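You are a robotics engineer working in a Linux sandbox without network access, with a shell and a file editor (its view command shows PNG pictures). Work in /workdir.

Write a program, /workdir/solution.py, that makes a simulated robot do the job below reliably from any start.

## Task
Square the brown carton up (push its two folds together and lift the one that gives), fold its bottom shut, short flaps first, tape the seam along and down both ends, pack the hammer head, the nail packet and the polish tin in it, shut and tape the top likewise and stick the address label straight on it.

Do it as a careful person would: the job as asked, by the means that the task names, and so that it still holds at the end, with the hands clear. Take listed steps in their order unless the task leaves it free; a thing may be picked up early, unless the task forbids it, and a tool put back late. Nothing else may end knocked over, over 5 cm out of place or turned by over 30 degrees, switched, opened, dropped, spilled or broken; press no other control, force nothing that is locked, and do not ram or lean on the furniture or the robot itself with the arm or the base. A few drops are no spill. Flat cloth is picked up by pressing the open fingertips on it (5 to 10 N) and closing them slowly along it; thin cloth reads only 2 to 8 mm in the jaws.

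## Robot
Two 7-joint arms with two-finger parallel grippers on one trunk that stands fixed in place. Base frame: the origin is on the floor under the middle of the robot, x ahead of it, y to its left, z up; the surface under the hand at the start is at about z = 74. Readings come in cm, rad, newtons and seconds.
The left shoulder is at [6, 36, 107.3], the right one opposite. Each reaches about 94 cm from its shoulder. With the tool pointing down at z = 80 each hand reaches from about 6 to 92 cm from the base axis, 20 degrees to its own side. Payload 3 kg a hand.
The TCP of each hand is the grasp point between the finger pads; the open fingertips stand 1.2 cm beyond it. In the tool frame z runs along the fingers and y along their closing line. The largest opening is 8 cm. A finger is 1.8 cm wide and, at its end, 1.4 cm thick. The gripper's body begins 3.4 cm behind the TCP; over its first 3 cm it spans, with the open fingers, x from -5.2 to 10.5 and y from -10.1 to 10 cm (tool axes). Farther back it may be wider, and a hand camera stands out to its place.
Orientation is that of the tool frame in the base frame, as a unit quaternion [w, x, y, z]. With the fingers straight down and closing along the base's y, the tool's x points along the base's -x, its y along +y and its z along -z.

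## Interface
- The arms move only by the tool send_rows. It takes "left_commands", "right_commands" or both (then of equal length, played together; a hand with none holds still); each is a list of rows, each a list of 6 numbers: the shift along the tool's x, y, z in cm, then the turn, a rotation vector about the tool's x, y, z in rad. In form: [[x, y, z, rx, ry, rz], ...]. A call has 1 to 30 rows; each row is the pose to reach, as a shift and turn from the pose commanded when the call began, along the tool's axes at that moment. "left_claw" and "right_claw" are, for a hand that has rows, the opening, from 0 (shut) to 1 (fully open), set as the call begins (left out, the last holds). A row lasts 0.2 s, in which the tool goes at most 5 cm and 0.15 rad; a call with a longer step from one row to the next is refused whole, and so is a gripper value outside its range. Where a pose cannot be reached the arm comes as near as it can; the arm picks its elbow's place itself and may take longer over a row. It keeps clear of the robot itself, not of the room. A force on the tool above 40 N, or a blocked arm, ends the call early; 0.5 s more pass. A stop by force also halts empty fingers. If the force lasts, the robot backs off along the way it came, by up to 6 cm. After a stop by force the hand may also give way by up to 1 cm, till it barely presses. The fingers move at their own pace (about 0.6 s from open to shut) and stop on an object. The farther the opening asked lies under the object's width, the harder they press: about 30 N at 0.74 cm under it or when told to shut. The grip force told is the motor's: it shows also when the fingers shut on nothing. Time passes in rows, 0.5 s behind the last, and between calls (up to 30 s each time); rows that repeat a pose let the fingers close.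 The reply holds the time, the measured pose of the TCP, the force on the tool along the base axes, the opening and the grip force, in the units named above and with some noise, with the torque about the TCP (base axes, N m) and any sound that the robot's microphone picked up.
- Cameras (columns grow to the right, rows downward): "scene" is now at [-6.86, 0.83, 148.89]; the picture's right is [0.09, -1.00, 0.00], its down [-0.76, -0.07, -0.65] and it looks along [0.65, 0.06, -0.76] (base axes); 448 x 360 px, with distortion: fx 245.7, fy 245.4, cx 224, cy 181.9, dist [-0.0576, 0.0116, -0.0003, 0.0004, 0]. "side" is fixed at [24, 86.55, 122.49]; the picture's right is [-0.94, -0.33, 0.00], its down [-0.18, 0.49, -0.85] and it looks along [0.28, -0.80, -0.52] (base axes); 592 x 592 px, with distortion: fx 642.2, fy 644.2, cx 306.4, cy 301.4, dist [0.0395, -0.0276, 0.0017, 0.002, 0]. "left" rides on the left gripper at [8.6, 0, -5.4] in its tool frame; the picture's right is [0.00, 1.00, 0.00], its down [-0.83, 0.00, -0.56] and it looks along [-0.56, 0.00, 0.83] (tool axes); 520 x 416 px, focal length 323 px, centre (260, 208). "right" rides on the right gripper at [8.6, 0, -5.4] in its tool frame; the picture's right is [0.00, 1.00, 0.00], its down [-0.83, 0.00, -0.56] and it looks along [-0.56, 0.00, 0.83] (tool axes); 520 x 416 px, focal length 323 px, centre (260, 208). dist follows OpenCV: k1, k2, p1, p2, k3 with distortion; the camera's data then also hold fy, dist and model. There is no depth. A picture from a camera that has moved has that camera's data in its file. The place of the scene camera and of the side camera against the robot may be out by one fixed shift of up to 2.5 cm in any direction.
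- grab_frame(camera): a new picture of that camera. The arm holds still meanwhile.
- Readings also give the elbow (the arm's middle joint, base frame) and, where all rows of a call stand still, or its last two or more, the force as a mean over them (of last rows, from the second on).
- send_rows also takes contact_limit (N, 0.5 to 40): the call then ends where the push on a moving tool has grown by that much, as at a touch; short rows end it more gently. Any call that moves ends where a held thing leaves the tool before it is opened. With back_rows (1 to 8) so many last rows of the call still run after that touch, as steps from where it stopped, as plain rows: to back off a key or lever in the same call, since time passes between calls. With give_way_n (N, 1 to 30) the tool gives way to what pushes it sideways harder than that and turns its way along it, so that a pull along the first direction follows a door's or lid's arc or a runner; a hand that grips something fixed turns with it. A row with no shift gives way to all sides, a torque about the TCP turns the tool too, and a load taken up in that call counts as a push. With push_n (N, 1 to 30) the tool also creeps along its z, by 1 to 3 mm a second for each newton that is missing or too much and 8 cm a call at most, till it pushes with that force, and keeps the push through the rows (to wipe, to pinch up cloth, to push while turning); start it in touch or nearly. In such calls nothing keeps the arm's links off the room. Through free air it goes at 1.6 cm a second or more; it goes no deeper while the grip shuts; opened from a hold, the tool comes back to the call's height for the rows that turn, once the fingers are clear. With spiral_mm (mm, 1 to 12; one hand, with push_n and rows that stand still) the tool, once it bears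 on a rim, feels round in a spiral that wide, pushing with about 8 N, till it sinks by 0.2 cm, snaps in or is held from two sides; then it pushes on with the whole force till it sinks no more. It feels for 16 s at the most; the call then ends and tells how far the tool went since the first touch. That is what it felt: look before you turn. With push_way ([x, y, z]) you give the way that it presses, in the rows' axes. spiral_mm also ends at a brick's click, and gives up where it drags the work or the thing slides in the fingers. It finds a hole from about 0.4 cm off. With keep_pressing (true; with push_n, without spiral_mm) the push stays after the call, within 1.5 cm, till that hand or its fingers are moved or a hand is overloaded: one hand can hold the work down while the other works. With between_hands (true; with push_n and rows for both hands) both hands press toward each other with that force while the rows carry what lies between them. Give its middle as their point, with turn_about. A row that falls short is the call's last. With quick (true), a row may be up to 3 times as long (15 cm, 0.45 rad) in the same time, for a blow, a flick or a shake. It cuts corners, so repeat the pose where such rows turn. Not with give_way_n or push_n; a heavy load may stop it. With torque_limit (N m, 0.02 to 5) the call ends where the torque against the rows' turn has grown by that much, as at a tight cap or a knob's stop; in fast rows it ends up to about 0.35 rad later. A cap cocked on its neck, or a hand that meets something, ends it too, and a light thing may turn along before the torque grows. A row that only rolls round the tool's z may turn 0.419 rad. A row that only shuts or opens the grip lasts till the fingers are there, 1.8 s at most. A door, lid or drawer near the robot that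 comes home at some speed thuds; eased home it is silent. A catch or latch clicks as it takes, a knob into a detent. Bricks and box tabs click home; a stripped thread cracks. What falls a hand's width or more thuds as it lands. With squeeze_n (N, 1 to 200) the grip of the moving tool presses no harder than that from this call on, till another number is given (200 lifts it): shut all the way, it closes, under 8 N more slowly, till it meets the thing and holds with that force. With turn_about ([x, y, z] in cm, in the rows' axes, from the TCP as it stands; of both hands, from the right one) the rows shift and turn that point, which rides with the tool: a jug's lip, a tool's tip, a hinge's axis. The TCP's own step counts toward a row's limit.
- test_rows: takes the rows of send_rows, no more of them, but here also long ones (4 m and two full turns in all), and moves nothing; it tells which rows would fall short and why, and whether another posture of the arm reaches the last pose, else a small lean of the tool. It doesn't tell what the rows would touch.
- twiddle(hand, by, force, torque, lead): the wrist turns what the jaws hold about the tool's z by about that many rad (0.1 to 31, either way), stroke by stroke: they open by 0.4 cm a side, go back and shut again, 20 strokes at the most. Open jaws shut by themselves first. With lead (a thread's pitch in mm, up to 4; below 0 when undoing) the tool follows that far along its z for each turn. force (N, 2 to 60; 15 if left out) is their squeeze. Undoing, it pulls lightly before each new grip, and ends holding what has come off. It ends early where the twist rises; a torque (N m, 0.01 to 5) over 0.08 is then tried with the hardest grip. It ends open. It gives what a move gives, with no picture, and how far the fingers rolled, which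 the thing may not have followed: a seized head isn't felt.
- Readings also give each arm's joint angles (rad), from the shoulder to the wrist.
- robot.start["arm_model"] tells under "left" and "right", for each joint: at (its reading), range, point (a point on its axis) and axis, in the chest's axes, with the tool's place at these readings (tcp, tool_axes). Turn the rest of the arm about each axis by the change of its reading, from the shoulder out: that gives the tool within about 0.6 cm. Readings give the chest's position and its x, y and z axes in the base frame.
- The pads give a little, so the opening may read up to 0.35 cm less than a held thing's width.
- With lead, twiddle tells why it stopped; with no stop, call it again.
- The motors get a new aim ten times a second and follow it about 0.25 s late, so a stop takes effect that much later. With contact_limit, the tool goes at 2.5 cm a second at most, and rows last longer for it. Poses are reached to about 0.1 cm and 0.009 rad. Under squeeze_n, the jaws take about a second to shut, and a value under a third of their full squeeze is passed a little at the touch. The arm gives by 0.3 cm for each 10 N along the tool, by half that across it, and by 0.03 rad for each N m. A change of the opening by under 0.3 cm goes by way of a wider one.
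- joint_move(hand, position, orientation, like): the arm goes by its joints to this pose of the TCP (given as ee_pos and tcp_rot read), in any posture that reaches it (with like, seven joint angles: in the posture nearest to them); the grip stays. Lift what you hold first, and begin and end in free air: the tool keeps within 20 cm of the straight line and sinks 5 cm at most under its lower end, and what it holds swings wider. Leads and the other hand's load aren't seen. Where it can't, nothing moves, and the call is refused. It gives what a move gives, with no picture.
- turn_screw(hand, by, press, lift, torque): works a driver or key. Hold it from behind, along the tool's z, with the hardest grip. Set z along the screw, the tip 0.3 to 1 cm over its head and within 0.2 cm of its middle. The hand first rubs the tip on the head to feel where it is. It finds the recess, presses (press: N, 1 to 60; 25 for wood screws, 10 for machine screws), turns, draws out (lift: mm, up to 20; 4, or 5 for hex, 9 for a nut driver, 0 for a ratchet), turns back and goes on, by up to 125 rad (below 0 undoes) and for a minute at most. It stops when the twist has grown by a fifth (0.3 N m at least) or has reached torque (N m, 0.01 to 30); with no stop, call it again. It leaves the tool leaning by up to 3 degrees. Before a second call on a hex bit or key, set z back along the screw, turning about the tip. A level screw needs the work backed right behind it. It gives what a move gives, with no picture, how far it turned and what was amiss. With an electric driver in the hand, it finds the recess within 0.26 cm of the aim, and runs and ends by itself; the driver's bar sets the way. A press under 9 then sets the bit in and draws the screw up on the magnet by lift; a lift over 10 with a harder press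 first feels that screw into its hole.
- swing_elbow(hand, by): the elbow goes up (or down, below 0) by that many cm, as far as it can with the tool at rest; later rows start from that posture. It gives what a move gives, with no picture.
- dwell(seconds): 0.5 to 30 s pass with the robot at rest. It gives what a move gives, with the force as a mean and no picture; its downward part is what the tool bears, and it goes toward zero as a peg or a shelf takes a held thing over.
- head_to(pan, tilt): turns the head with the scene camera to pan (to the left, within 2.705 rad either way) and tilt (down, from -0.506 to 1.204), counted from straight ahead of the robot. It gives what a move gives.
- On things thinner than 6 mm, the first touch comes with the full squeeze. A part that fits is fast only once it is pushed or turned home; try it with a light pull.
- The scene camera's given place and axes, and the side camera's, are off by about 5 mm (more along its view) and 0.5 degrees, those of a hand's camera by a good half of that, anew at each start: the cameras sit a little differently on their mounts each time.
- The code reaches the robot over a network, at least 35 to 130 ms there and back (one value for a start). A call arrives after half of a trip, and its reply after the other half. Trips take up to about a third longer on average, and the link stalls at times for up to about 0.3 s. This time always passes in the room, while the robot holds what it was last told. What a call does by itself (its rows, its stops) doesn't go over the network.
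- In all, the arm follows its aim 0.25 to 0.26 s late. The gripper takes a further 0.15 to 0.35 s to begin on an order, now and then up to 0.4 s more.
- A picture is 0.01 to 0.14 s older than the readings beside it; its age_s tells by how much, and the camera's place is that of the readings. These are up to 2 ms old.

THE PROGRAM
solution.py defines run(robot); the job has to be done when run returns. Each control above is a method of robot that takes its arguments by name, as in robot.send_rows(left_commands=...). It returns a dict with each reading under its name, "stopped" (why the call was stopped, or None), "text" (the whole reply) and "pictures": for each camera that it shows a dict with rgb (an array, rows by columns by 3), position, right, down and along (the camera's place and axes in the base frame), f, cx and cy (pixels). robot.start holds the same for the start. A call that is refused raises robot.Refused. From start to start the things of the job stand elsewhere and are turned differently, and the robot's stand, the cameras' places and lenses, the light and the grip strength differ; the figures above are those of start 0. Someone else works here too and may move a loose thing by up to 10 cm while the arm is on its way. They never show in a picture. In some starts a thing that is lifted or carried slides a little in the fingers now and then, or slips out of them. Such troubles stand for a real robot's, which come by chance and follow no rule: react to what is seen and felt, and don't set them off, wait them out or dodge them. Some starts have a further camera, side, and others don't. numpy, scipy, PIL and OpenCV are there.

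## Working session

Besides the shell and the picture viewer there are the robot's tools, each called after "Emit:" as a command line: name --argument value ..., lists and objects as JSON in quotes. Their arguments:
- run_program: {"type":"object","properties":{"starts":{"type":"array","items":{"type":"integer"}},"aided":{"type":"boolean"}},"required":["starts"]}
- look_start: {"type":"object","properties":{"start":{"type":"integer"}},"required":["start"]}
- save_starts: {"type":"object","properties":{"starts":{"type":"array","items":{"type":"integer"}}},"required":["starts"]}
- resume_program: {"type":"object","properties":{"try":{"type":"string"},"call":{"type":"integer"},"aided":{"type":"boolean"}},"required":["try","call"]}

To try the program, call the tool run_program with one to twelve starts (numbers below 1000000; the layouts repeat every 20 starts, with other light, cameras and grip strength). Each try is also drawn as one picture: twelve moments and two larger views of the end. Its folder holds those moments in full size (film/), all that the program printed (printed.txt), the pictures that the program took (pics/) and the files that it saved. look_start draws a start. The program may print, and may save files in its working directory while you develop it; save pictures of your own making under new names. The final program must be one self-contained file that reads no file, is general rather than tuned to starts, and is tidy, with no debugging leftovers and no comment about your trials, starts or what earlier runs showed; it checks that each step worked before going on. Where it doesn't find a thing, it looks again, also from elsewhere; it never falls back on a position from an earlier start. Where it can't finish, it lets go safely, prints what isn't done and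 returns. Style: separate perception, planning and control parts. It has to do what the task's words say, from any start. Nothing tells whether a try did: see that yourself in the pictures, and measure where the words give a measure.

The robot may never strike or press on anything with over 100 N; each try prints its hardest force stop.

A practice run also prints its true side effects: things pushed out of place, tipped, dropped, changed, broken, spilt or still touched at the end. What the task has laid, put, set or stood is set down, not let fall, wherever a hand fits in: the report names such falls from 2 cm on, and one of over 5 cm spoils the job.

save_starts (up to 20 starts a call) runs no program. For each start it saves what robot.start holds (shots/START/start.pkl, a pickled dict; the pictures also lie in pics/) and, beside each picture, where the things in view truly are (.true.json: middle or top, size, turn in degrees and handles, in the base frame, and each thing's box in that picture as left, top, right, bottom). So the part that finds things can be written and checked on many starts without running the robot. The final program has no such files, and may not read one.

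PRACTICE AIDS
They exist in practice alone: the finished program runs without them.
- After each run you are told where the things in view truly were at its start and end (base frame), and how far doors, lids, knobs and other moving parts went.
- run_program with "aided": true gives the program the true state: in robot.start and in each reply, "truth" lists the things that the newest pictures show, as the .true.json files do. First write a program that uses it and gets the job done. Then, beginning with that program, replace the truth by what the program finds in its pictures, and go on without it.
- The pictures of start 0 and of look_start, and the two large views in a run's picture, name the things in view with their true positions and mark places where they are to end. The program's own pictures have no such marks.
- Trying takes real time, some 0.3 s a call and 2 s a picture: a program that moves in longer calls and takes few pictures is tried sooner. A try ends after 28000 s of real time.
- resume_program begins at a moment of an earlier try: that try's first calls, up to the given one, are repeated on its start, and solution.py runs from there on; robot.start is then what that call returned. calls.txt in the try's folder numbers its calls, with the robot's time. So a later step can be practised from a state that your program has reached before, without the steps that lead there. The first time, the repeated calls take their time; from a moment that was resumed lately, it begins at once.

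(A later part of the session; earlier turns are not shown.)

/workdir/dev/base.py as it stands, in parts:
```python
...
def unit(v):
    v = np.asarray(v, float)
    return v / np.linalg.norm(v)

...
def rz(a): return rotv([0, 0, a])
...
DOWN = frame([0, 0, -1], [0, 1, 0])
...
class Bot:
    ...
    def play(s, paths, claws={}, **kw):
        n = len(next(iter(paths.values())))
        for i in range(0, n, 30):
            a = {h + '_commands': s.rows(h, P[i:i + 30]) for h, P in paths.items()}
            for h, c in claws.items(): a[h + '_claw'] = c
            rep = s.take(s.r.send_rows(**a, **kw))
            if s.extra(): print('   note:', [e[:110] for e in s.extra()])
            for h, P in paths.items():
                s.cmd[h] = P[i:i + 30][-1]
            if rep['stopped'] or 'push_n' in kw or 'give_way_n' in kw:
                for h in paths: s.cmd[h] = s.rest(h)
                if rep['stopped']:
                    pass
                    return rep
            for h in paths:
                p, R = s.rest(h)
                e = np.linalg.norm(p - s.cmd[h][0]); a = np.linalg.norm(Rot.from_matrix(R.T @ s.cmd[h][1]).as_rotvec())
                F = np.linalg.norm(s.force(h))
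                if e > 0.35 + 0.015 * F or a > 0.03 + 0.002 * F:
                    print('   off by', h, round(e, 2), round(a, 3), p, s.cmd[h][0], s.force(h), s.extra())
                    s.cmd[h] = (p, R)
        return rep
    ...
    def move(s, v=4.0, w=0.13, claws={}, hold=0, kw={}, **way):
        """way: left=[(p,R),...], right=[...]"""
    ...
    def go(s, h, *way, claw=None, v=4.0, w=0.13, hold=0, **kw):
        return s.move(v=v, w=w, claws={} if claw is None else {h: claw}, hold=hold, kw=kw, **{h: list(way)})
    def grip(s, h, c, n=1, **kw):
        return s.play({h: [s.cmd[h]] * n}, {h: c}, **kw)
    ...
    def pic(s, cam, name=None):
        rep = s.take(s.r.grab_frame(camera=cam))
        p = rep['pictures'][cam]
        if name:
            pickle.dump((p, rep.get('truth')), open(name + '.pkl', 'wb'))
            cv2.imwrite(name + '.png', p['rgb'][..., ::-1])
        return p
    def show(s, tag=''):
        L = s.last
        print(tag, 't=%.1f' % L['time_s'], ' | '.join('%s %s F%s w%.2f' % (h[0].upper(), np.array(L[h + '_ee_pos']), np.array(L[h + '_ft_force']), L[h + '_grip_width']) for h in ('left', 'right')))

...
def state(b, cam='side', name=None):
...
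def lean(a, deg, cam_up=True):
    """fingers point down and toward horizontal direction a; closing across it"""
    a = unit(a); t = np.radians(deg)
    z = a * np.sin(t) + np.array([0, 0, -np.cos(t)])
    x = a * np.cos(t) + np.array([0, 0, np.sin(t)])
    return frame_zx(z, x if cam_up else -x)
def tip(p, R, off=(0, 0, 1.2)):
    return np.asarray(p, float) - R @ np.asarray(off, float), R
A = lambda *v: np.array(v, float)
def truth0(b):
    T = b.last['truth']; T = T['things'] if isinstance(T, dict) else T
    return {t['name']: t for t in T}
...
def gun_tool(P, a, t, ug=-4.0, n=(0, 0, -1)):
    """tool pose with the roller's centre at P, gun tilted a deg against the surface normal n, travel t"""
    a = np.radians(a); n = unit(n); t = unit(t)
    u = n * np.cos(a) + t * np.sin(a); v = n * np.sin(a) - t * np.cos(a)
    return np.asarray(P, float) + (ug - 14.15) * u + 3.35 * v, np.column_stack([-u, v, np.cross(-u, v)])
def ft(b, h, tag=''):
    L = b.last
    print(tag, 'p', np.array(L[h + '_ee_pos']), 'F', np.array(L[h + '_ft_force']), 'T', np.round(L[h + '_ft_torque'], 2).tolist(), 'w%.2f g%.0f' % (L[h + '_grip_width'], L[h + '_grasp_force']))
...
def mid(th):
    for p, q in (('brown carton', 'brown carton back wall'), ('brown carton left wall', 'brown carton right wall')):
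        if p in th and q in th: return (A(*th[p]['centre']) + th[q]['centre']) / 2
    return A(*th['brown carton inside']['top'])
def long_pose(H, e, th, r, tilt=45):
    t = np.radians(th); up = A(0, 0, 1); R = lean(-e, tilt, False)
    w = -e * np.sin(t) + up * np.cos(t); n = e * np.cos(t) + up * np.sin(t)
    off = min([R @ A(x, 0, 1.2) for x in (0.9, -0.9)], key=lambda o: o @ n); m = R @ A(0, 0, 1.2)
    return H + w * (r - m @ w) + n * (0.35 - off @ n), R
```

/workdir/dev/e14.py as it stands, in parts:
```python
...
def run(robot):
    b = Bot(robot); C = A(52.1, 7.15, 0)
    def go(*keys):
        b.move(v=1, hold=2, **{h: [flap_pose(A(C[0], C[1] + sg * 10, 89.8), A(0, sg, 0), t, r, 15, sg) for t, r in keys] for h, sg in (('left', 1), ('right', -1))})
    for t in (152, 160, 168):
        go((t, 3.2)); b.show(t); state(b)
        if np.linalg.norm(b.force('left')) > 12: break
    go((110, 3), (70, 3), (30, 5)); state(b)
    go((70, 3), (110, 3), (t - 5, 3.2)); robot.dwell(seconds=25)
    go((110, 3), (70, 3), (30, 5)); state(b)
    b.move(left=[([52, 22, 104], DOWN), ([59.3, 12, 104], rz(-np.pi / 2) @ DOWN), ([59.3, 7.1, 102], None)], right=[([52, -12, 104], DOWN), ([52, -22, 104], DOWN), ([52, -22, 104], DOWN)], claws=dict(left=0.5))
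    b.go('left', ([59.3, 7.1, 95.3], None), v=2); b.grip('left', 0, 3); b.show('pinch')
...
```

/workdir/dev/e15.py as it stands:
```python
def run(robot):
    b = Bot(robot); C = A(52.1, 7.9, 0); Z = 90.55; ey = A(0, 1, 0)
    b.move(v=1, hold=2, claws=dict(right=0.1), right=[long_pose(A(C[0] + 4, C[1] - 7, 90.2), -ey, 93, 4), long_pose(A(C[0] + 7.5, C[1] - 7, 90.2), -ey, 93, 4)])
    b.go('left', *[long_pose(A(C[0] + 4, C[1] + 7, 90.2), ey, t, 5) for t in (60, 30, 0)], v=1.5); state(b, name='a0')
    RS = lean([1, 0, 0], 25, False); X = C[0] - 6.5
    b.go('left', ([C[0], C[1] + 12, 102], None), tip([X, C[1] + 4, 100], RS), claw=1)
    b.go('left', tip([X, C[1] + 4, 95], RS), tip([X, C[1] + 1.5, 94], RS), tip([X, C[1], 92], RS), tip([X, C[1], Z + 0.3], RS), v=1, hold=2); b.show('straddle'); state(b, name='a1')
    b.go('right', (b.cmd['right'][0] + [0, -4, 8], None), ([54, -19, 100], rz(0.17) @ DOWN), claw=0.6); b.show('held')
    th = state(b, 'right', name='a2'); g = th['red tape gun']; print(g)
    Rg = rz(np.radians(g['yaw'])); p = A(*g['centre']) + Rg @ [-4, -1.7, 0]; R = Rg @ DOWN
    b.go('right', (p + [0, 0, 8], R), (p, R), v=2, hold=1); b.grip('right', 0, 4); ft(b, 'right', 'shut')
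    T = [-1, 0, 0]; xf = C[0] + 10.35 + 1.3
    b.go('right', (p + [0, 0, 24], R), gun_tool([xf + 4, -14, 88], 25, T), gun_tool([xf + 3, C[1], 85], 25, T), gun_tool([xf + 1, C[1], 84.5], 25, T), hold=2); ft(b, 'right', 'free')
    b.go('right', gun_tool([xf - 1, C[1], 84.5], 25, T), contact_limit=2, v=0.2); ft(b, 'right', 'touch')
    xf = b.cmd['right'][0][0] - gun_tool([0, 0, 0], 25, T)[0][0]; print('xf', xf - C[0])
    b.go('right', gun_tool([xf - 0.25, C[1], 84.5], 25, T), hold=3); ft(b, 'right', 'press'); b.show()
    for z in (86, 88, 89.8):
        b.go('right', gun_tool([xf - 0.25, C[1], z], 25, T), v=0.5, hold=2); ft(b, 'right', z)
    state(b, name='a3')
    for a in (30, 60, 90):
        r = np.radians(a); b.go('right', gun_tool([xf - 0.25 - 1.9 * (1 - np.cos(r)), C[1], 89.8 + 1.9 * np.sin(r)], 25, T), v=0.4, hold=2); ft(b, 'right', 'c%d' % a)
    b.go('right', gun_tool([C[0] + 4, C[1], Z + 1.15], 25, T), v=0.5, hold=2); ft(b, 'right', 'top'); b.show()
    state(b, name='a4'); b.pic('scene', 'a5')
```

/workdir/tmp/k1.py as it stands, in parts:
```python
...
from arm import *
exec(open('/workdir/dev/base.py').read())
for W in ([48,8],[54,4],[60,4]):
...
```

Emit:
resume_program --try "022_start0" --call 82 --aided true

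```text
start 0: the program crashed; ended at 180 s after 8 calls; force stops 0; side effects: order carton back bottom is still touched; order carton front bottom is still touched; picture: runs/023_start0/film.png
truly, at the start (base frame, cm): brown carton middle [51.0, 19.0, 74.2], turned -90.0 degrees; hammer head middle [41.1, 45.2, 75.5], turned -103.0 degrees; brown carton inside top [47.0, 19.0, 81.3], turned -90.0 degrees; nail packet middle [50.7, 35.5, 75.4], turned -49.0 degrees; polish tin middle [45.3, -30.5, 75.6], turned -61.0 degrees; address label middle [61.3, 43.0, 81.5], turned -90.0 degrees; brown carton back top flap middle [59.1, 5.0, 75.1], turned to 0.0 degrees (shut 90.0, open 0.0); brown carton back wall middle [51.0, 5.0, 75.1], turned to 178.0 degrees (shut 90.0, open 0.0); red tape gun middle [57.4, -16.6, 76.9], turned 10.0 degrees; brown carton back bottom flap middle [42.9, 5.0, 75.1], turned to 0.0 degrees (shut 90.0, open 0.0); brown carton front top flap middle [59.1, 19.0, 74.2], turned to 0.0 degrees (shut 90.0, open 0.0); brown carton left top flap middle [58.7, 22.0, 74.8], turned to 0.0 degrees (shut 90.0, open 0.0); brown carton left wall middle [51.0, 22.0, 74.8], turned to 2.0 degrees (shut 90.0, open 0.0); brown carton left bottom flap middle [43.3, 22.0, 74.8], turned to 0.0 degrees (shut 90.0, open 0.0); brown carton front bottom flap middle [42.9, 19.0, 74.2], turned to 0.0 degrees (shut 90.0, open 0.0); label feeder middle [65.1, 43.0, 77.7], turned -90.0 degrees
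truly, at the end (base frame, cm): brown carton middle [55.0, -0.1, 85.6], turned 7.0 degrees; hammer head middle [41.1, 45.2, 75.5], turned -103.0 degrees; nail packet middle [50.7, 35.7, 75.4], turned -48.0 degrees; polish tin middle [45.3, -30.5, 75.6], turned -61.0 degrees; address label middle [61.3, 43.0, 81.5], turned -90.0 degrees; brown carton left bottom flap middle [47.2, 6.3, 89.4], turned to 96.1 degrees (shut 90.0, open 0.0); brown carton left wall middle [43.7, 5.7, 85.6], turned to 92.3 degrees (shut 90.0, open 0.0); brown carton back bottom flap middle [53.0, 10.8, 91.6], turned to 67.3 degrees (shut 90.0, open 0.0); brown carton front bottom flap middle [54.5, 3.4, 90.6], turned to 83.5 degrees (shut 90.0, open 0.0); brown carton back wall middle [52.6, 14.0, 85.6], turned to 87.7 degrees (shut 90.0, open 0.0); brown carton left top flap middle [43.7, 5.7, 77.9], turned to 0.0 degrees (shut 90.0, open 0.0); brown carton back top flap middle [52.6, 14.0, 77.5], turned to 1.0 degrees (shut 90.0, open 0.0); brown carton front top flap middle [55.0, -0.1, 77.5], turned to 1.3 degrees (shut 90.0, open 0.0); brown carton right wall middle [63.9, 8.2, 85.6], turned to 92.3 degrees (shut 90.0, open 0.0); red tape gun middle [57.5, -20.2, 76.9], turned 9.0 degrees; brown carton right top flap middle [63.9, 8.2, 77.9], turned to 0.0 degrees (shut 90.0, open 0.0)
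truly, parts that move: brown carton back top flap turns from 90 (shut) to 0 (open) degrees: 0 at the start, 0 to 4.3 on the way, 1 at the end; brown carton back wall turns from 90 (shut) to 0 (open) degrees: 178 at the start, 87.4 to 178 on the way, 87.7 at the end; brown carton back bottom flap turns from 90 (shut) to 0 (open) degrees: 0 at the start, -0.9 to 83.1 on the way, 67.3 at the end; brown carton front top flap turns from 90 (shut) to 0 (open) degrees: 0 at the start, -0.5 to 1.3 on the way, 1.3 at the end; brown carton left top flap turns from 90 (shut) to 0 (open) degrees: 0 at the start, 0 to 0 on the way, 0 at the end; brown carton left wall turns from 90 (shut) to 0 (open) degrees: 2 at the start, 2 to 92.6 on the way, 92.3 at the end; brown carton left bottom flap turns from 90 (shut) to 0 (open) degrees: 0 at the start, 0 to 160.6 on the way, 96.1 at the end; brown carton front bottom flap turns from 90 (shut) to 0 (open) degrees: 0 at the start, 0 to 90.5 on the way, 83.5 at the end
[a0] Bb=45 Bt=4 Bw=87 Fb=90 Ft=-0 Lb=96 Rb=95 Rt=0 lw=93 rw=93 | carton [55.0, 0.0, 85.7] y7.0 t90 | inside [54.1, 7.2, 89.6] y7.0 tNone
   off by left 0.39 0.009 [ 45.   12.1 100.7] [ 45.1  11.9 101.1] [ 1.2 -0.1  0.2] []
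straddle t=175.3 L [45.1  7.7 92.4] F[ 1.2 -1.2 10.1] w7.97 | R [59.5  3.9 91.8] F[-1.5  0.1  7. ] w0.69
[a1] Bb=69 Bw=88 Fb=90 Ft=-0 Lb=96 Lt=0 Rb=95 Rt=0 lw=92 rw=92 | carton [55.0, 0.1, 85.6] y7.0 t90 | inside [54.1, 7.2, 89.6] y7.0 tNone
   off by right 0.39 0.006 [ 54.  -19.3  99.7] [ 54. -19. 100.] [ 0.  -0.3  0.8] []
held t=179.3 L [45.1  7.7 92.4] F[-1.   1.3 12.3] w8.00 | R [ 54.  -19.3  99.7] F[ 0.  -0.3  0.8] w4.74
[a2] Bb=67 Bt=1 Bw=88 Fb=84 Ft=1 Lb=96 Lt=0 Rb=95 lw=92 rw=92 | carton [55.0, -0.2, 85.6] y7.0 t90 | inside [54.1, 7.0, 89.6] y7.0 tNone
Traceback (most recent call last):
  File "solution.py", line 222, in run
    th = state(b, 'right', name='a2'); g = th['red tape gun']; print(g)
                                           ~~^^^^^^^^^^^^^^^^
KeyError: 'red tape gun'
```

```bash
cd /workdir; python3 - <<'EOF'
s=open('dev/base.py').read()
s=s.replace("if e > 0.35 + 0.015 * F or a > 0.03 + 0.002 * F:","if e > 0.7 + 0.015 * F or a > 0.04 + 0.002 * F:")
open('dev/base.py','w').write(s)
s=open('dev/e15.py').read()
i=s.index("    b.move(v=1, hold=2, claws=dict(right=0.1)"); j=s.index("    Rg = rz(")
s=s[:i]+'''    def go(*keys):
        b.move(v=1, hold=2, **{h: [long_pose(A(C[0] + 4, C[1] + sg * 7, 90.2), A(0, sg, 0), t, r) for t, r in keys] for h, sg in (('left', 1), ('right', -1))})
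    go((94, 4)); robot.dwell(seconds=4); b.show('hold'); go((60, 5), (30, 5), (0, 6))
    th = state(b, name='a0'); C = mid(th); print(C)
    RS = lean([1, 0, 0], 25, False); X = C[0] - 6
    b.move(left=[([C[0], C[1] + 12, 102], None), tip([X, C[1], 99], RS)], right=[([56, -8, 104], None), ([54, -19, 100], rz(0.17) @ DOWN)], claws=dict(left=1, right=0.6))
    b.go('left', tip([X, C[1], 95], RS), tip([X, C[1], Z + 0.3], RS), v=1, hold=2); b.show('straddle'); state(b, name='a1')
    b.pic('right'); b.pic('scene'); g = truth0(b)['red tape gun']; print(g)
'''+s[j:]
open('dev/e15.py','w').write(s)
EOF
cat dev/base.py dev/e15.py > solution.py
```

```text
(no output)
```

Emit:
resume_program --try "022_start0" --call 82 --aided true

```text
start 0: the program ran to its end; ended at 211 s after 25 calls; force stops 0; side effects: order carton back bottom is still touched; order carton front bottom is still touched; order gun is still touched; picture: runs/024_start0/film.png
truly, at the start (base frame, cm): brown carton middle [51.0, 19.0, 74.2], turned -90.0 degrees; hammer head middle [41.1, 45.2, 75.5], turned -103.0 degrees; brown carton inside top [47.0, 19.0, 81.3], turned -90.0 degrees; nail packet middle [50.7, 35.5, 75.4], turned -49.0 degrees; polish tin middle [45.3, -30.5, 75.6], turned -61.0 degrees; address label middle [61.3, 43.0, 81.5], turned -90.0 degrees; brown carton back top flap middle [59.1, 5.0, 75.1], turned to 0.0 degrees (shut 90.0, open 0.0); brown carton back wall middle [51.0, 5.0, 75.1], turned to 178.0 degrees (shut 90.0, open 0.0); red tape gun middle [57.4, -16.6, 76.9], turned 10.0 degrees; brown carton back bottom flap middle [42.9, 5.0, 75.1], turned to 0.0 degrees (shut 90.0, open 0.0); brown carton front top flap middle [59.1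, 19.0, 74.2], turned to 0.0 degrees (shut 90.0, open 0.0); brown carton left top flap middle [58.7, 22.0, 74.8], turned to 0.0 degrees (shut 90.0, open 0.0); brown carton left wall middle [51.0, 22.0, 74.8], turned to 2.0 degrees (shut 90.0, open 0.0); brown carton left bottom flap middle [43.3, 22.0, 74.8], turned to 0.0 degrees (shut 90.0, open 0.0); brown carton front bottom flap middle [42.9, 19.0, 74.2], turned to 0.0 degrees (shut 90.0, open 0.0); label feeder middle [65.1, 43.0, 77.7], turned -90.0 degrees
truly, at the end (base frame, cm): brown carton middle [51.8, 0.5, 85.6], turned -1.0 degrees; hammer head middle [41.1, 45.2, 75.5], turned -103.0 degrees; brown carton inside top [51.9, 7.7, 89.6], turned -1.0 degrees; nail packet middle [50.7, 35.7, 75.4], turned -48.0 degrees; polish tin middle [45.3, -30.5, 75.6], turned -61.0 degrees; address label middle [61.3, 43.0, 81.5], turned -90.0 degrees; brown carton left bottom flap middle [45.2, 7.8, 89.4], turned to 96.1 degrees (shut 90.0, open 0.0); red tape gun middle [69.0, 7.4, 104.5], turned 180.0 degrees; brown carton back bottom flap middle [51.9, 11.3, 90.8], turned to 80.6 degrees (shut 90.0, open 0.0); brown carton front bottom flap middle [51.8, 4.0, 90.7], turned to 81.4 degrees (shut 90.0, open 0.0); brown carton left wall middle [41.7, 7.8, 85.6], turned to 90.0 degrees (shut 90.0, open 0.0); brown carton back wall middle [52.0, 14.8, 85.6], turned to 90.0 degrees (shut 90.0, open 0.0); brown carton left top flap middle [41.7, 7.8, 77.9], turned to 0.0 degrees (shut 90.0, open 0.0); brown carton back top flap middle [52.0, 14.8, 77.5], turned to 0.6 degrees (shut 90.0, open 0.0); brown carton right wall middle [62.1, 7.5, 85.6], turned to 90.0 degrees (shut 90.0, open 0.0); brown carton right top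 flap middle [62.1, 7.5, 77.9], turned to 0.0 degrees (shut 90.0, open 0.0)
truly, parts that move: brown carton back top flap turns from 90 (shut) to 0 (open) degrees: 0 at the start, 0 to 3.5 on the way, 0.6 at the end; brown carton back wall turns from 90 (shut) to 0 (open) degrees: 178 at the start, 90 to 178 on the way, 90 at the end; brown carton back bottom flap turns from 90 (shut) to 0 (open) degrees: 0 at the start, 0 to 90.5 on the way, 80.6 at the end; brown carton front top flap turns from 90 (shut) to 0 (open) degrees: 0 at the start, 0 to 1 on the way, 0.7 at the end; brown carton left top flap turns from 90 (shut) to 0 (open) degrees: 0 at the start, 0 to 0 on the way, 0 at the end; brown carton left wall turns from 90 (shut) to 0 (open) degrees: 2 at the start, 2 to 90 on the way, 90 at the end; brown carton left bottom flap turns from 90 (shut) to 0 (open) degrees: 0 at the start, 0 to 96.1 on the way, 96.1 at the end; brown carton front bottom flap turns from 90 (shut) to 0 (open) degrees: 0 at the start, 0 to 90.5 on the way, 81.4 at the end
hold t=165.0 L [56.1 11.7 91.8] F[ 0.2 -2.9  7.6] w3.24 | R [56.   4.  91.8] F[-2.9  2.1  9.2] w3.25
[a0] Bb=52 Bt=2 Bw=92 Fb=52 Lb=96 Lt=0 Rt=0 lw=88 | carton [51.9, 0.8, 85.6] y0.0 t90 | inside [51.9, 8.0, 89.6] y0.0 tNone
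[52.2  8.  85.6]
straddle t=179.5 L [45.8  8.  92.1] F[ 0.6 -0.4 12.2] w7.86 | R [ 54.1 -19.2  99.7] F[-0.3 -0.3  0.3] w4.83
[a1] Bb=86 Bt=1 Bw=92 Fb=86 Lb=96 Lt=0 Rt=0 lw=88 | carton [51.9, 0.6, 85.6] y0.0 t90 | inside [51.9, 7.8, 89.6] y0.0 tNone
{'name': 'red tape gun', 'centre': [57.5, -20.2, 76.9], 'size': [30.7, 12.5, 5.8], 'yaw': 9.0, 'tilt': 0, 'foot_top_z': [74.0, 79.8], 'handles': [[48.5, -23.4, 76.9]]}
shut p [ 53.8 -22.8  76.5] F [ 1.3 -0.1 -0.2] T [0.08, 0.05, 0.01] w2.18 g30
free p [75.6  7.8 99. ] F [-0.3  0.6 -4.4] T [-0.01, -0.01, 0.0] w2.18 g30
   note: ['stopped in row 8 (right hand): the force on the tool changed by as much as was asked; the commanded pose now l']
touch p [74.4  7.8 99.1] F [-0.4  0.2 -4. ] T [0.02, -0.13, 0.01] w2.18 g30
xf 11.52454698668435
press p [74.3  7.7 99.4] F [ 3.  -0.3 -4.3] T [-0.03, -0.73, 0.0] w2.18 g30
 t=196.8 L [45.8  7.9 92.3] F[-1.7  0.7  8.3] w8.02 | R [74.3  7.7 99.4] F[ 3.  -0.3 -4.3] w2.18
86 p [ 74.3   7.9 100.9] F [ 3.1  0.1 -4.6] T [-0.04, -0.58, 0.02] w2.20 g30
88 p [ 74.3   7.9 102.9] F [ 3.1 -0.8 -4.9] T [-0.07, -0.46, 0.0] w2.20 g30
89.8 p [ 74.3   7.9 104.7] F [ 2.9 -0.8 -4.2] T [-0.01, -0.52, -0.03] w2.20 g30
[a3] Bb=81 Bt=0 Bw=92 Fb=82 Ft=1 Lb=96 Lt=0 lw=88 rw=88 | carton [51.9, 0.6, 85.6] y0.0 t90 | inside [51.9, 7.8, 89.6] y0.0 tNone
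   note: ['heard: rip']
c30 p [ 74.1   7.8 105.7] F [ 4.1 -0.4 -1.6] T [0.01, -0.49, -0.04] w2.20 g30
c60 p [ 73.5   7.8 106.3] F [ 4.3 -0.8 -3.9] T [-0.1, -0.8, 0.01] w2.20 g30
c90 p [ 72.6   7.8 106.8] F [7.8 0.3 0.1] T [-0.04, -0.9, -0.01] w2.30 g30
top p [ 67.6   7.7 108.4] F [18.2  0.3 28.7] T [-0.02, -1.49, -0.06] w2.83 g30
 t=210.5 L [45.7  7.9 92.3] F[-3.5 -0.2  9.7] w8.01 | R [ 67.6   7.7 108.4] F[18.2  0.3 28.7] w2.83
[a4] Bb=81 Bt=1 Bw=90 Fb=81 Ft=1 Lb=96 Lt=0 lw=90 rw=90 | carton [51.8, 0.5, 85.6] y-1.0 t90 | inside [51.9, 7.7, 89.6] y-1.0 tNone
```

```bash
cd /workdir; tail -26 runs/024_start0/calls.txt | tr '\n' ';'; cd tmp; R=../runs/024_start0; python3 - <<'EOF'
import cv2,numpy as np
R='../runs/024_start0/'
ims=[cv2.resize(cv2.imread(R+n+'.png')[0:320,120:440],None,fx=1.5,fy=1.5,interpolation=cv2.INTER_CUBIC) for n in ('a1','a3','a4')]
cv2.imwrite('m.png',np.hstack(ims))
EOF
```

```text
82 163.7 s grab_frame;83 165.0 s send_rows;84 169.6 s dwell;85 172.6 s send_rows;86 172.8 s grab_frame;87 176.7 s send_rows;88 179.5 s send_rows;89 179.7 s grab_frame;90 179.8 s grab_frame;91 180.0 s grab_frame;92 183.2 s send_rows;93 185.1 s send_rows;94 191.7 s send_rows;95 193.2 s send_rows;96 195.4 s send_rows;97 196.8 s send_rows;98 198.5 s send_rows;99 200.3 s send_rows;100 202.2 s send_rows;101 202.3 s grab_frame;102 204.0 s send_rows;103 205.6 s send_rows;104 207.3 s send_rows;105 210.5 s send_rows;106 210.6 s grab_frame;107 210.8 s grab_frame;
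```

View /workdir/tmp/m.png

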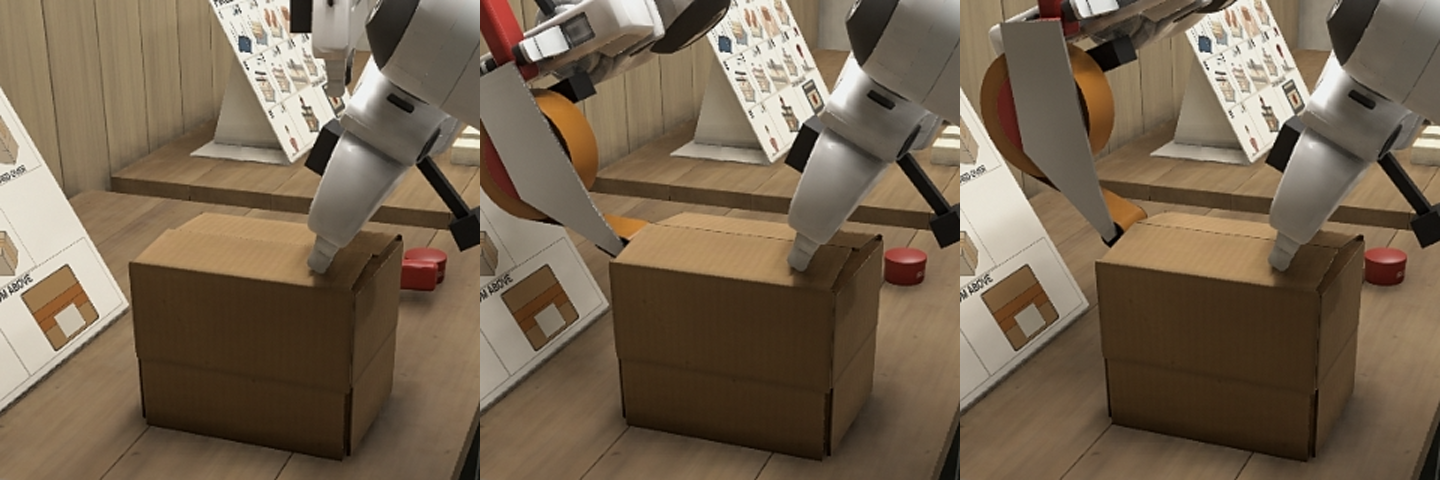

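```bash
cd /workdir
cat > dev/e16.py <<'EOF'
def press(b, h, n, way=(0, 0, -1), rows=5):
    return b.play({h: [b.cmd[h]] * rows}, push_n=n, keep_pressing=True, push_way=list(b.cmd[h][1].T @ unit(way)))
def run(robot):
    b = Bot(robot); C = A(52.0, 7.9, 0); Z = 90.55
    RS = lean([1, 0, 0], 25, False); X = C[0] - 4
    b.go('left', tip([X, C[1], 96], RS), tip([X, C[1], 92.5], RS), v=1, claw=0.8); b.go('left', tip([X, C[1], Z + 0.6], RS), v=0.5, claw=0.6, hold=1)
    press(b, 'left', 18); b.show('straddle'); state(b, name='a1')
    b.pic('scene'); g = truth0(b)['red tape gun']
    Rg = rz(np.radians(g['yaw'])); p = A(*g['centre']) + Rg @ [-4, -1.7, 0]; R = Rg @ DOWN
    b.go('right', (p + [0, 0, 8], R), (p, R), v=2, hold=2); b.grip('right', 0, 4); ft(b, 'right', 'shut')
    T = [-1, 0, 0]; xf = C[0] + 10.35 + 1.3; th = 35
    b.go('right', (p + [0, 0, 24], R), gun_tool([xf + 4, -14, 88], th, T), gun_tool([xf + 3, C[1], 85], th, T), gun_tool([xf + 1, C[1], 84.5], th, T), hold=2); ft(b, 'right', 'free')
    b.go('right', gun_tool([xf - 0.4, C[1], 84.5], th, T), v=0.3, hold=3); ft(b, 'right', 'press'); b.show()
    for z in (86, 88, 89.8):
        b.go('right', gun_tool([xf - 0.4, C[1], z], th, T), v=0.5, hold=2); ft(b, 'right', z)
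    state(b, name='a3')
    for a in (30, 60, 90):
        r = np.radians(a); b.go('right', gun_tool([xf - 0.3 - 1.9 * (1 - np.cos(r)), C[1], 89.8 + 1.95 * np.sin(r)], th, T), v=0.4, hold=2); ft(b, 'right', 'c%d' % a)
    b.go('right', gun_tool([C[0] + 7, C[1], Z + 1.15], 25, T), v=0.5, hold=2); ft(b, 'right', 'top'); b.show()
    b.go('right', gun_tool([C[0] + 4, C[1], Z + 1.15], 25, T), v=0.5, hold=2); ft(b, 'right', 'top'); b.show()
    state(b, name='a4'); b.pic('scene', 'a5')
EOF
cat dev/base.py dev/e16.py > solution.py
```

```text
(no output)
```

Emit:
resume_program --try "024_start0" --call 87 --aided true

```text
start 0: the program ran to its end; ended at 215 s after 21 calls; force stops 0; side effects: order carton back bottom is still touched; order carton front bottom is still touched; order gun is still touched; picture: runs/025_start0/film.png
truly, at the start (base frame, cm): brown carton middle [51.0, 19.0, 74.2], turned -90.0 degrees; hammer head middle [41.1, 45.2, 75.5], turned -103.0 degrees; brown carton inside top [47.0, 19.0, 81.3], turned -90.0 degrees; nail packet middle [50.7, 35.5, 75.4], turned -49.0 degrees; polish tin middle [45.3, -30.5, 75.6], turned -61.0 degrees; address label middle [61.3, 43.0, 81.5], turned -90.0 degrees; brown carton back top flap middle [59.1, 5.0, 75.1], turned to 0.0 degrees (shut 90.0, open 0.0); brown carton back wall middle [51.0, 5.0, 75.1], turned to 178.0 degrees (shut 90.0, open 0.0); red tape gun middle [57.4, -16.6, 76.9], turned 10.0 degrees; brown carton back bottom flap middle [42.9, 5.0, 75.1], turned to 0.0 degrees (shut 90.0, open 0.0); brown carton front top flap middle [59.1, 19.0, 74.2], turned to 0.0 degrees (shut 90.0, open 0.0); brown carton left top flap middle [58.7, 22.0, 74.8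], turned to 0.0 degrees (shut 90.0, open 0.0); brown carton left wall middle [51.0, 22.0, 74.8], turned to 2.0 degrees (shut 90.0, open 0.0); brown carton left bottom flap middle [43.3, 22.0, 74.8], turned to 0.0 degrees (shut 90.0, open 0.0); brown carton front bottom flap middle [42.9, 19.0, 74.2], turned to 0.0 degrees (shut 90.0, open 0.0); label feeder middle [65.1, 43.0, 77.7], turned -90.0 degrees
truly, at the end (base frame, cm): brown carton middle [51.9, 0.6, 85.6], turned 0.0 degrees; hammer head middle [41.1, 45.2, 75.5], turned -103.0 degrees; brown carton inside top [51.9, 7.8, 89.6], turned 0.0 degrees; nail packet middle [50.7, 35.7, 75.4], turned -48.0 degrees; polish tin middle [45.3, -30.5, 75.6], turned -61.0 degrees; address label middle [61.3, 43.0, 81.5], turned -90.0 degrees; brown carton left bottom flap middle [45.6, 7.6, 89.4], turned to 96.1 degrees (shut 90.0, open 0.0); brown carton front bottom flap middle [51.9, 4.2, 90.2], turned to 90.5 degrees (shut 90.0, open 0.0); brown carton back bottom flap middle [52.5, 11.4, 90.2], turned to 90.5 degrees (shut 90.0, open 0.0); red tape gun middle [66.4, 7.9, 102.4], turned 178.0 degrees; brown carton left wall middle [42.0, 7.7, 85.6], turned to 87.3 degrees (shut 90.0, open 0.0); brown carton back wall middle [52.5, 15.0, 85.6], turned to 92.7 degrees (shut 90.0, open 0.0); brown carton left top flap middle [42.0, 7.7, 77.9], turned to 0.0 degrees (shut 90.0, open 0.0); brown carton right wall middle [62.4, 7.8, 85.6], turned to 87.3 degrees (shut 90.0, open 0.0); brown carton back top flap middle [52.5, 14.9, 77.5], turned to 0.5 degrees (shut 90.0, open 0.0); brown carton right top flap middle [62.4, 7.8, 77.9], turned to 0.0 degrees (shut 90.0, open 0.0)
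truly, parts that move: brown carton back top flap turns from 90 (shut) to 0 (open) degrees: 0 at the start, 0 to 3.5 on the way, 0.5 at the end; brown carton back wall turns from 90 (shut) to 0 (open) degrees: 178 at the start, 92.3 to 178 on the way, 92.7 at the end; brown carton back bottom flap turns from 90 (shut) to 0 (open) degrees: 0 at the start, 0 to 90.5 on the way, 90.5 at the end; brown carton front top flap turns from 90 (shut) to 0 (open) degrees: 0 at the start, 0 to 0 on the way, 0 at the end; brown carton left top flap turns from 90 (shut) to 0 (open) degrees: 0 at the start, 0 to 0 on the way, 0 at the end; brown carton left wall turns from 90 (shut) to 0 (open) degrees: 2 at the start, 2 to 87.7 on the way, 87.3 at the end; brown carton left bottom flap turns from 90 (shut) to 0 (open) degrees: 0 at the start, 0 to 96.1 on the way, 96.1 at the end; brown carton front bottom flap turns from 90 (shut) to 0 (open) degrees: 0 at the start, 0 to 90.5 on the way, 90.5 at the end
straddle t=182.1 L [47.5  7.9 91.8] F[-1.4  1.2 15.1] w4.71 | R [ 54.1 -19.2  99.7] F[1.  0.  0.2] w4.85
[a1] Bb=90 Bt=1 Bw=93 Fb=90 Lb=96 Lt=0 Rt=0 lw=87 | carton [51.9, 0.6, 85.6] y0.0 t90 | inside [51.9, 7.8, 89.6] y0.0 tNone
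shut p [ 53.7 -22.4  76.8] F [ 0.6 -1.   0.9] T [0.04, 0.26, 0.01] w2.19 g30
free p [77.7  8.1 97.5] F [-0.2 -0.5 -4.6] T [-0.02, -0.1, 0.01] w2.19 g30
press p [76.5  7.8 97.6] F [ 5.5  0.3 -3.7] T [0.01, -0.82, -0.13] w2.21 g30
 t=198.3 L [47.5  7.8 91.8] F[-1.9  1.4 18.1] w4.71 | R [76.5  7.8 97.6] F[ 5.5  0.3 -3.7] w2.21
86 p [76.5  7.8 99. ] F [ 5.7 -0.5 -4.8] T [-0.04, -0.83, -0.07] w2.23 g30
   note: ['heard: rip']
88 p [ 76.5   7.7 101. ] F [ 3.6  0.2 -5. ] T [-0.08, -0.63, -0.02] w2.23 g30
   note: ['heard: rip']
89.8 p [ 76.5   7.8 102.9] F [ 4.3 -0.1 -4.6] T [-0.08, -0.72, -0.03] w2.23 g30
[a3] Bb=90 Bt=0 Bw=93 Fb=90 Lb=96 Lt=0 Rt=0 lw=87 rw=87 | carton [51.9, 0.6, 85.6] y0.0 t90 | inside [51.9, 7.8, 89.6] y0.0 tNone
   note: ['heard: rip']
c30 p [ 76.3   7.8 104. ] F [ 5.5 -0.3  0.6] T [0.03, -0.28, -0.05] w2.23 g30
c60 p [ 75.4   7.9 104.6] F [ 0.5  0.1 -3.8] T [-0.01, 0.03, -0.03] w2.18 g30
c90 p [ 74.4   7.9 104.8] F [-0.4 -0.1 -4.3] T [0.0, -0.08, 0.03] w2.18 g30
top p [ 69.6   7.9 106.8] F [-0.2 -0.6 -4.2] T [0.01, -0.02, -0.07] w2.18 g30
 t=212.0 L [47.5  7.8 91.8] F[-1.2 -0.4 18.8] w4.71 | R [ 69.6   7.9 106.8] F[-0.2 -0.6 -4.2] w2.18
top p [ 66.5   7.9 106.9] F [-0.1 -0.3 -4. ] T [0.0, -0.03, -0.02] w2.18 g30
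 t=214.3 L [47.5  7.8 91.8] F[-0.7 -1.2 19.3] w4.78 | R [ 66.5   7.9 106.9] F[-0.1 -0.3 -4. ] w2.18
[a4] Bb=90 Bt=0 Bw=93 Fb=90 Lb=96 Lt=0 Rt=0 lw=87 rw=87 | carton [51.9, 0.6, 85.6] y0.0 t90 | inside [51.9, 7.8, 89.6] y0.0 tNone
```

```bash
cd /workdir; R=$(ls -d runs/* | tail -1); tail -22 $R/calls.txt | tr '\n' ';'; cat > tmp/crop.py <<'EOF'
import cv2,numpy as np,sys,glob
R=sorted(glob.glob('/workdir/runs/*'))[-1]+'/'
x0,y0,x1,y1,s=map(float,sys.argv[1:6])
ims=[cv2.resize(cv2.imread((R+n+'.png') if '/' not in n else n)[int(y0):int(y1),int(x0):int(x1)],None,fx=s,fy=s,interpolation=cv2.INTER_CUBIC) for n in sys.argv[6:]]
cv2.imwrite('/workdir/tmp/m.png',np.hstack(ims))
EOF
python3 tmp/crop.py 120 0 440 320 1.5 a3 a4
```

```text
87 176.8 s send_rows;88 179.0 s send_rows;89 180.4 s send_rows;90 182.1 s send_rows;91 182.2 s grab_frame;92 182.4 s grab_frame;93 185.8 s send_rows;94 187.7 s send_rows;95 194.5 s send_rows;96 196.1 s send_rows;97 198.3 s send_rows;98 200.0 s send_rows;99 201.8 s send_rows;100 203.7 s send_rows;101 203.8 s grab_frame;102 205.5 s send_rows;103 207.1 s send_rows;104 208.8 s send_rows;105 212.0 s send_rows;106 214.3 s send_rows;107 214.4 s grab_frame;108 214.6 s grab_frame;
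```

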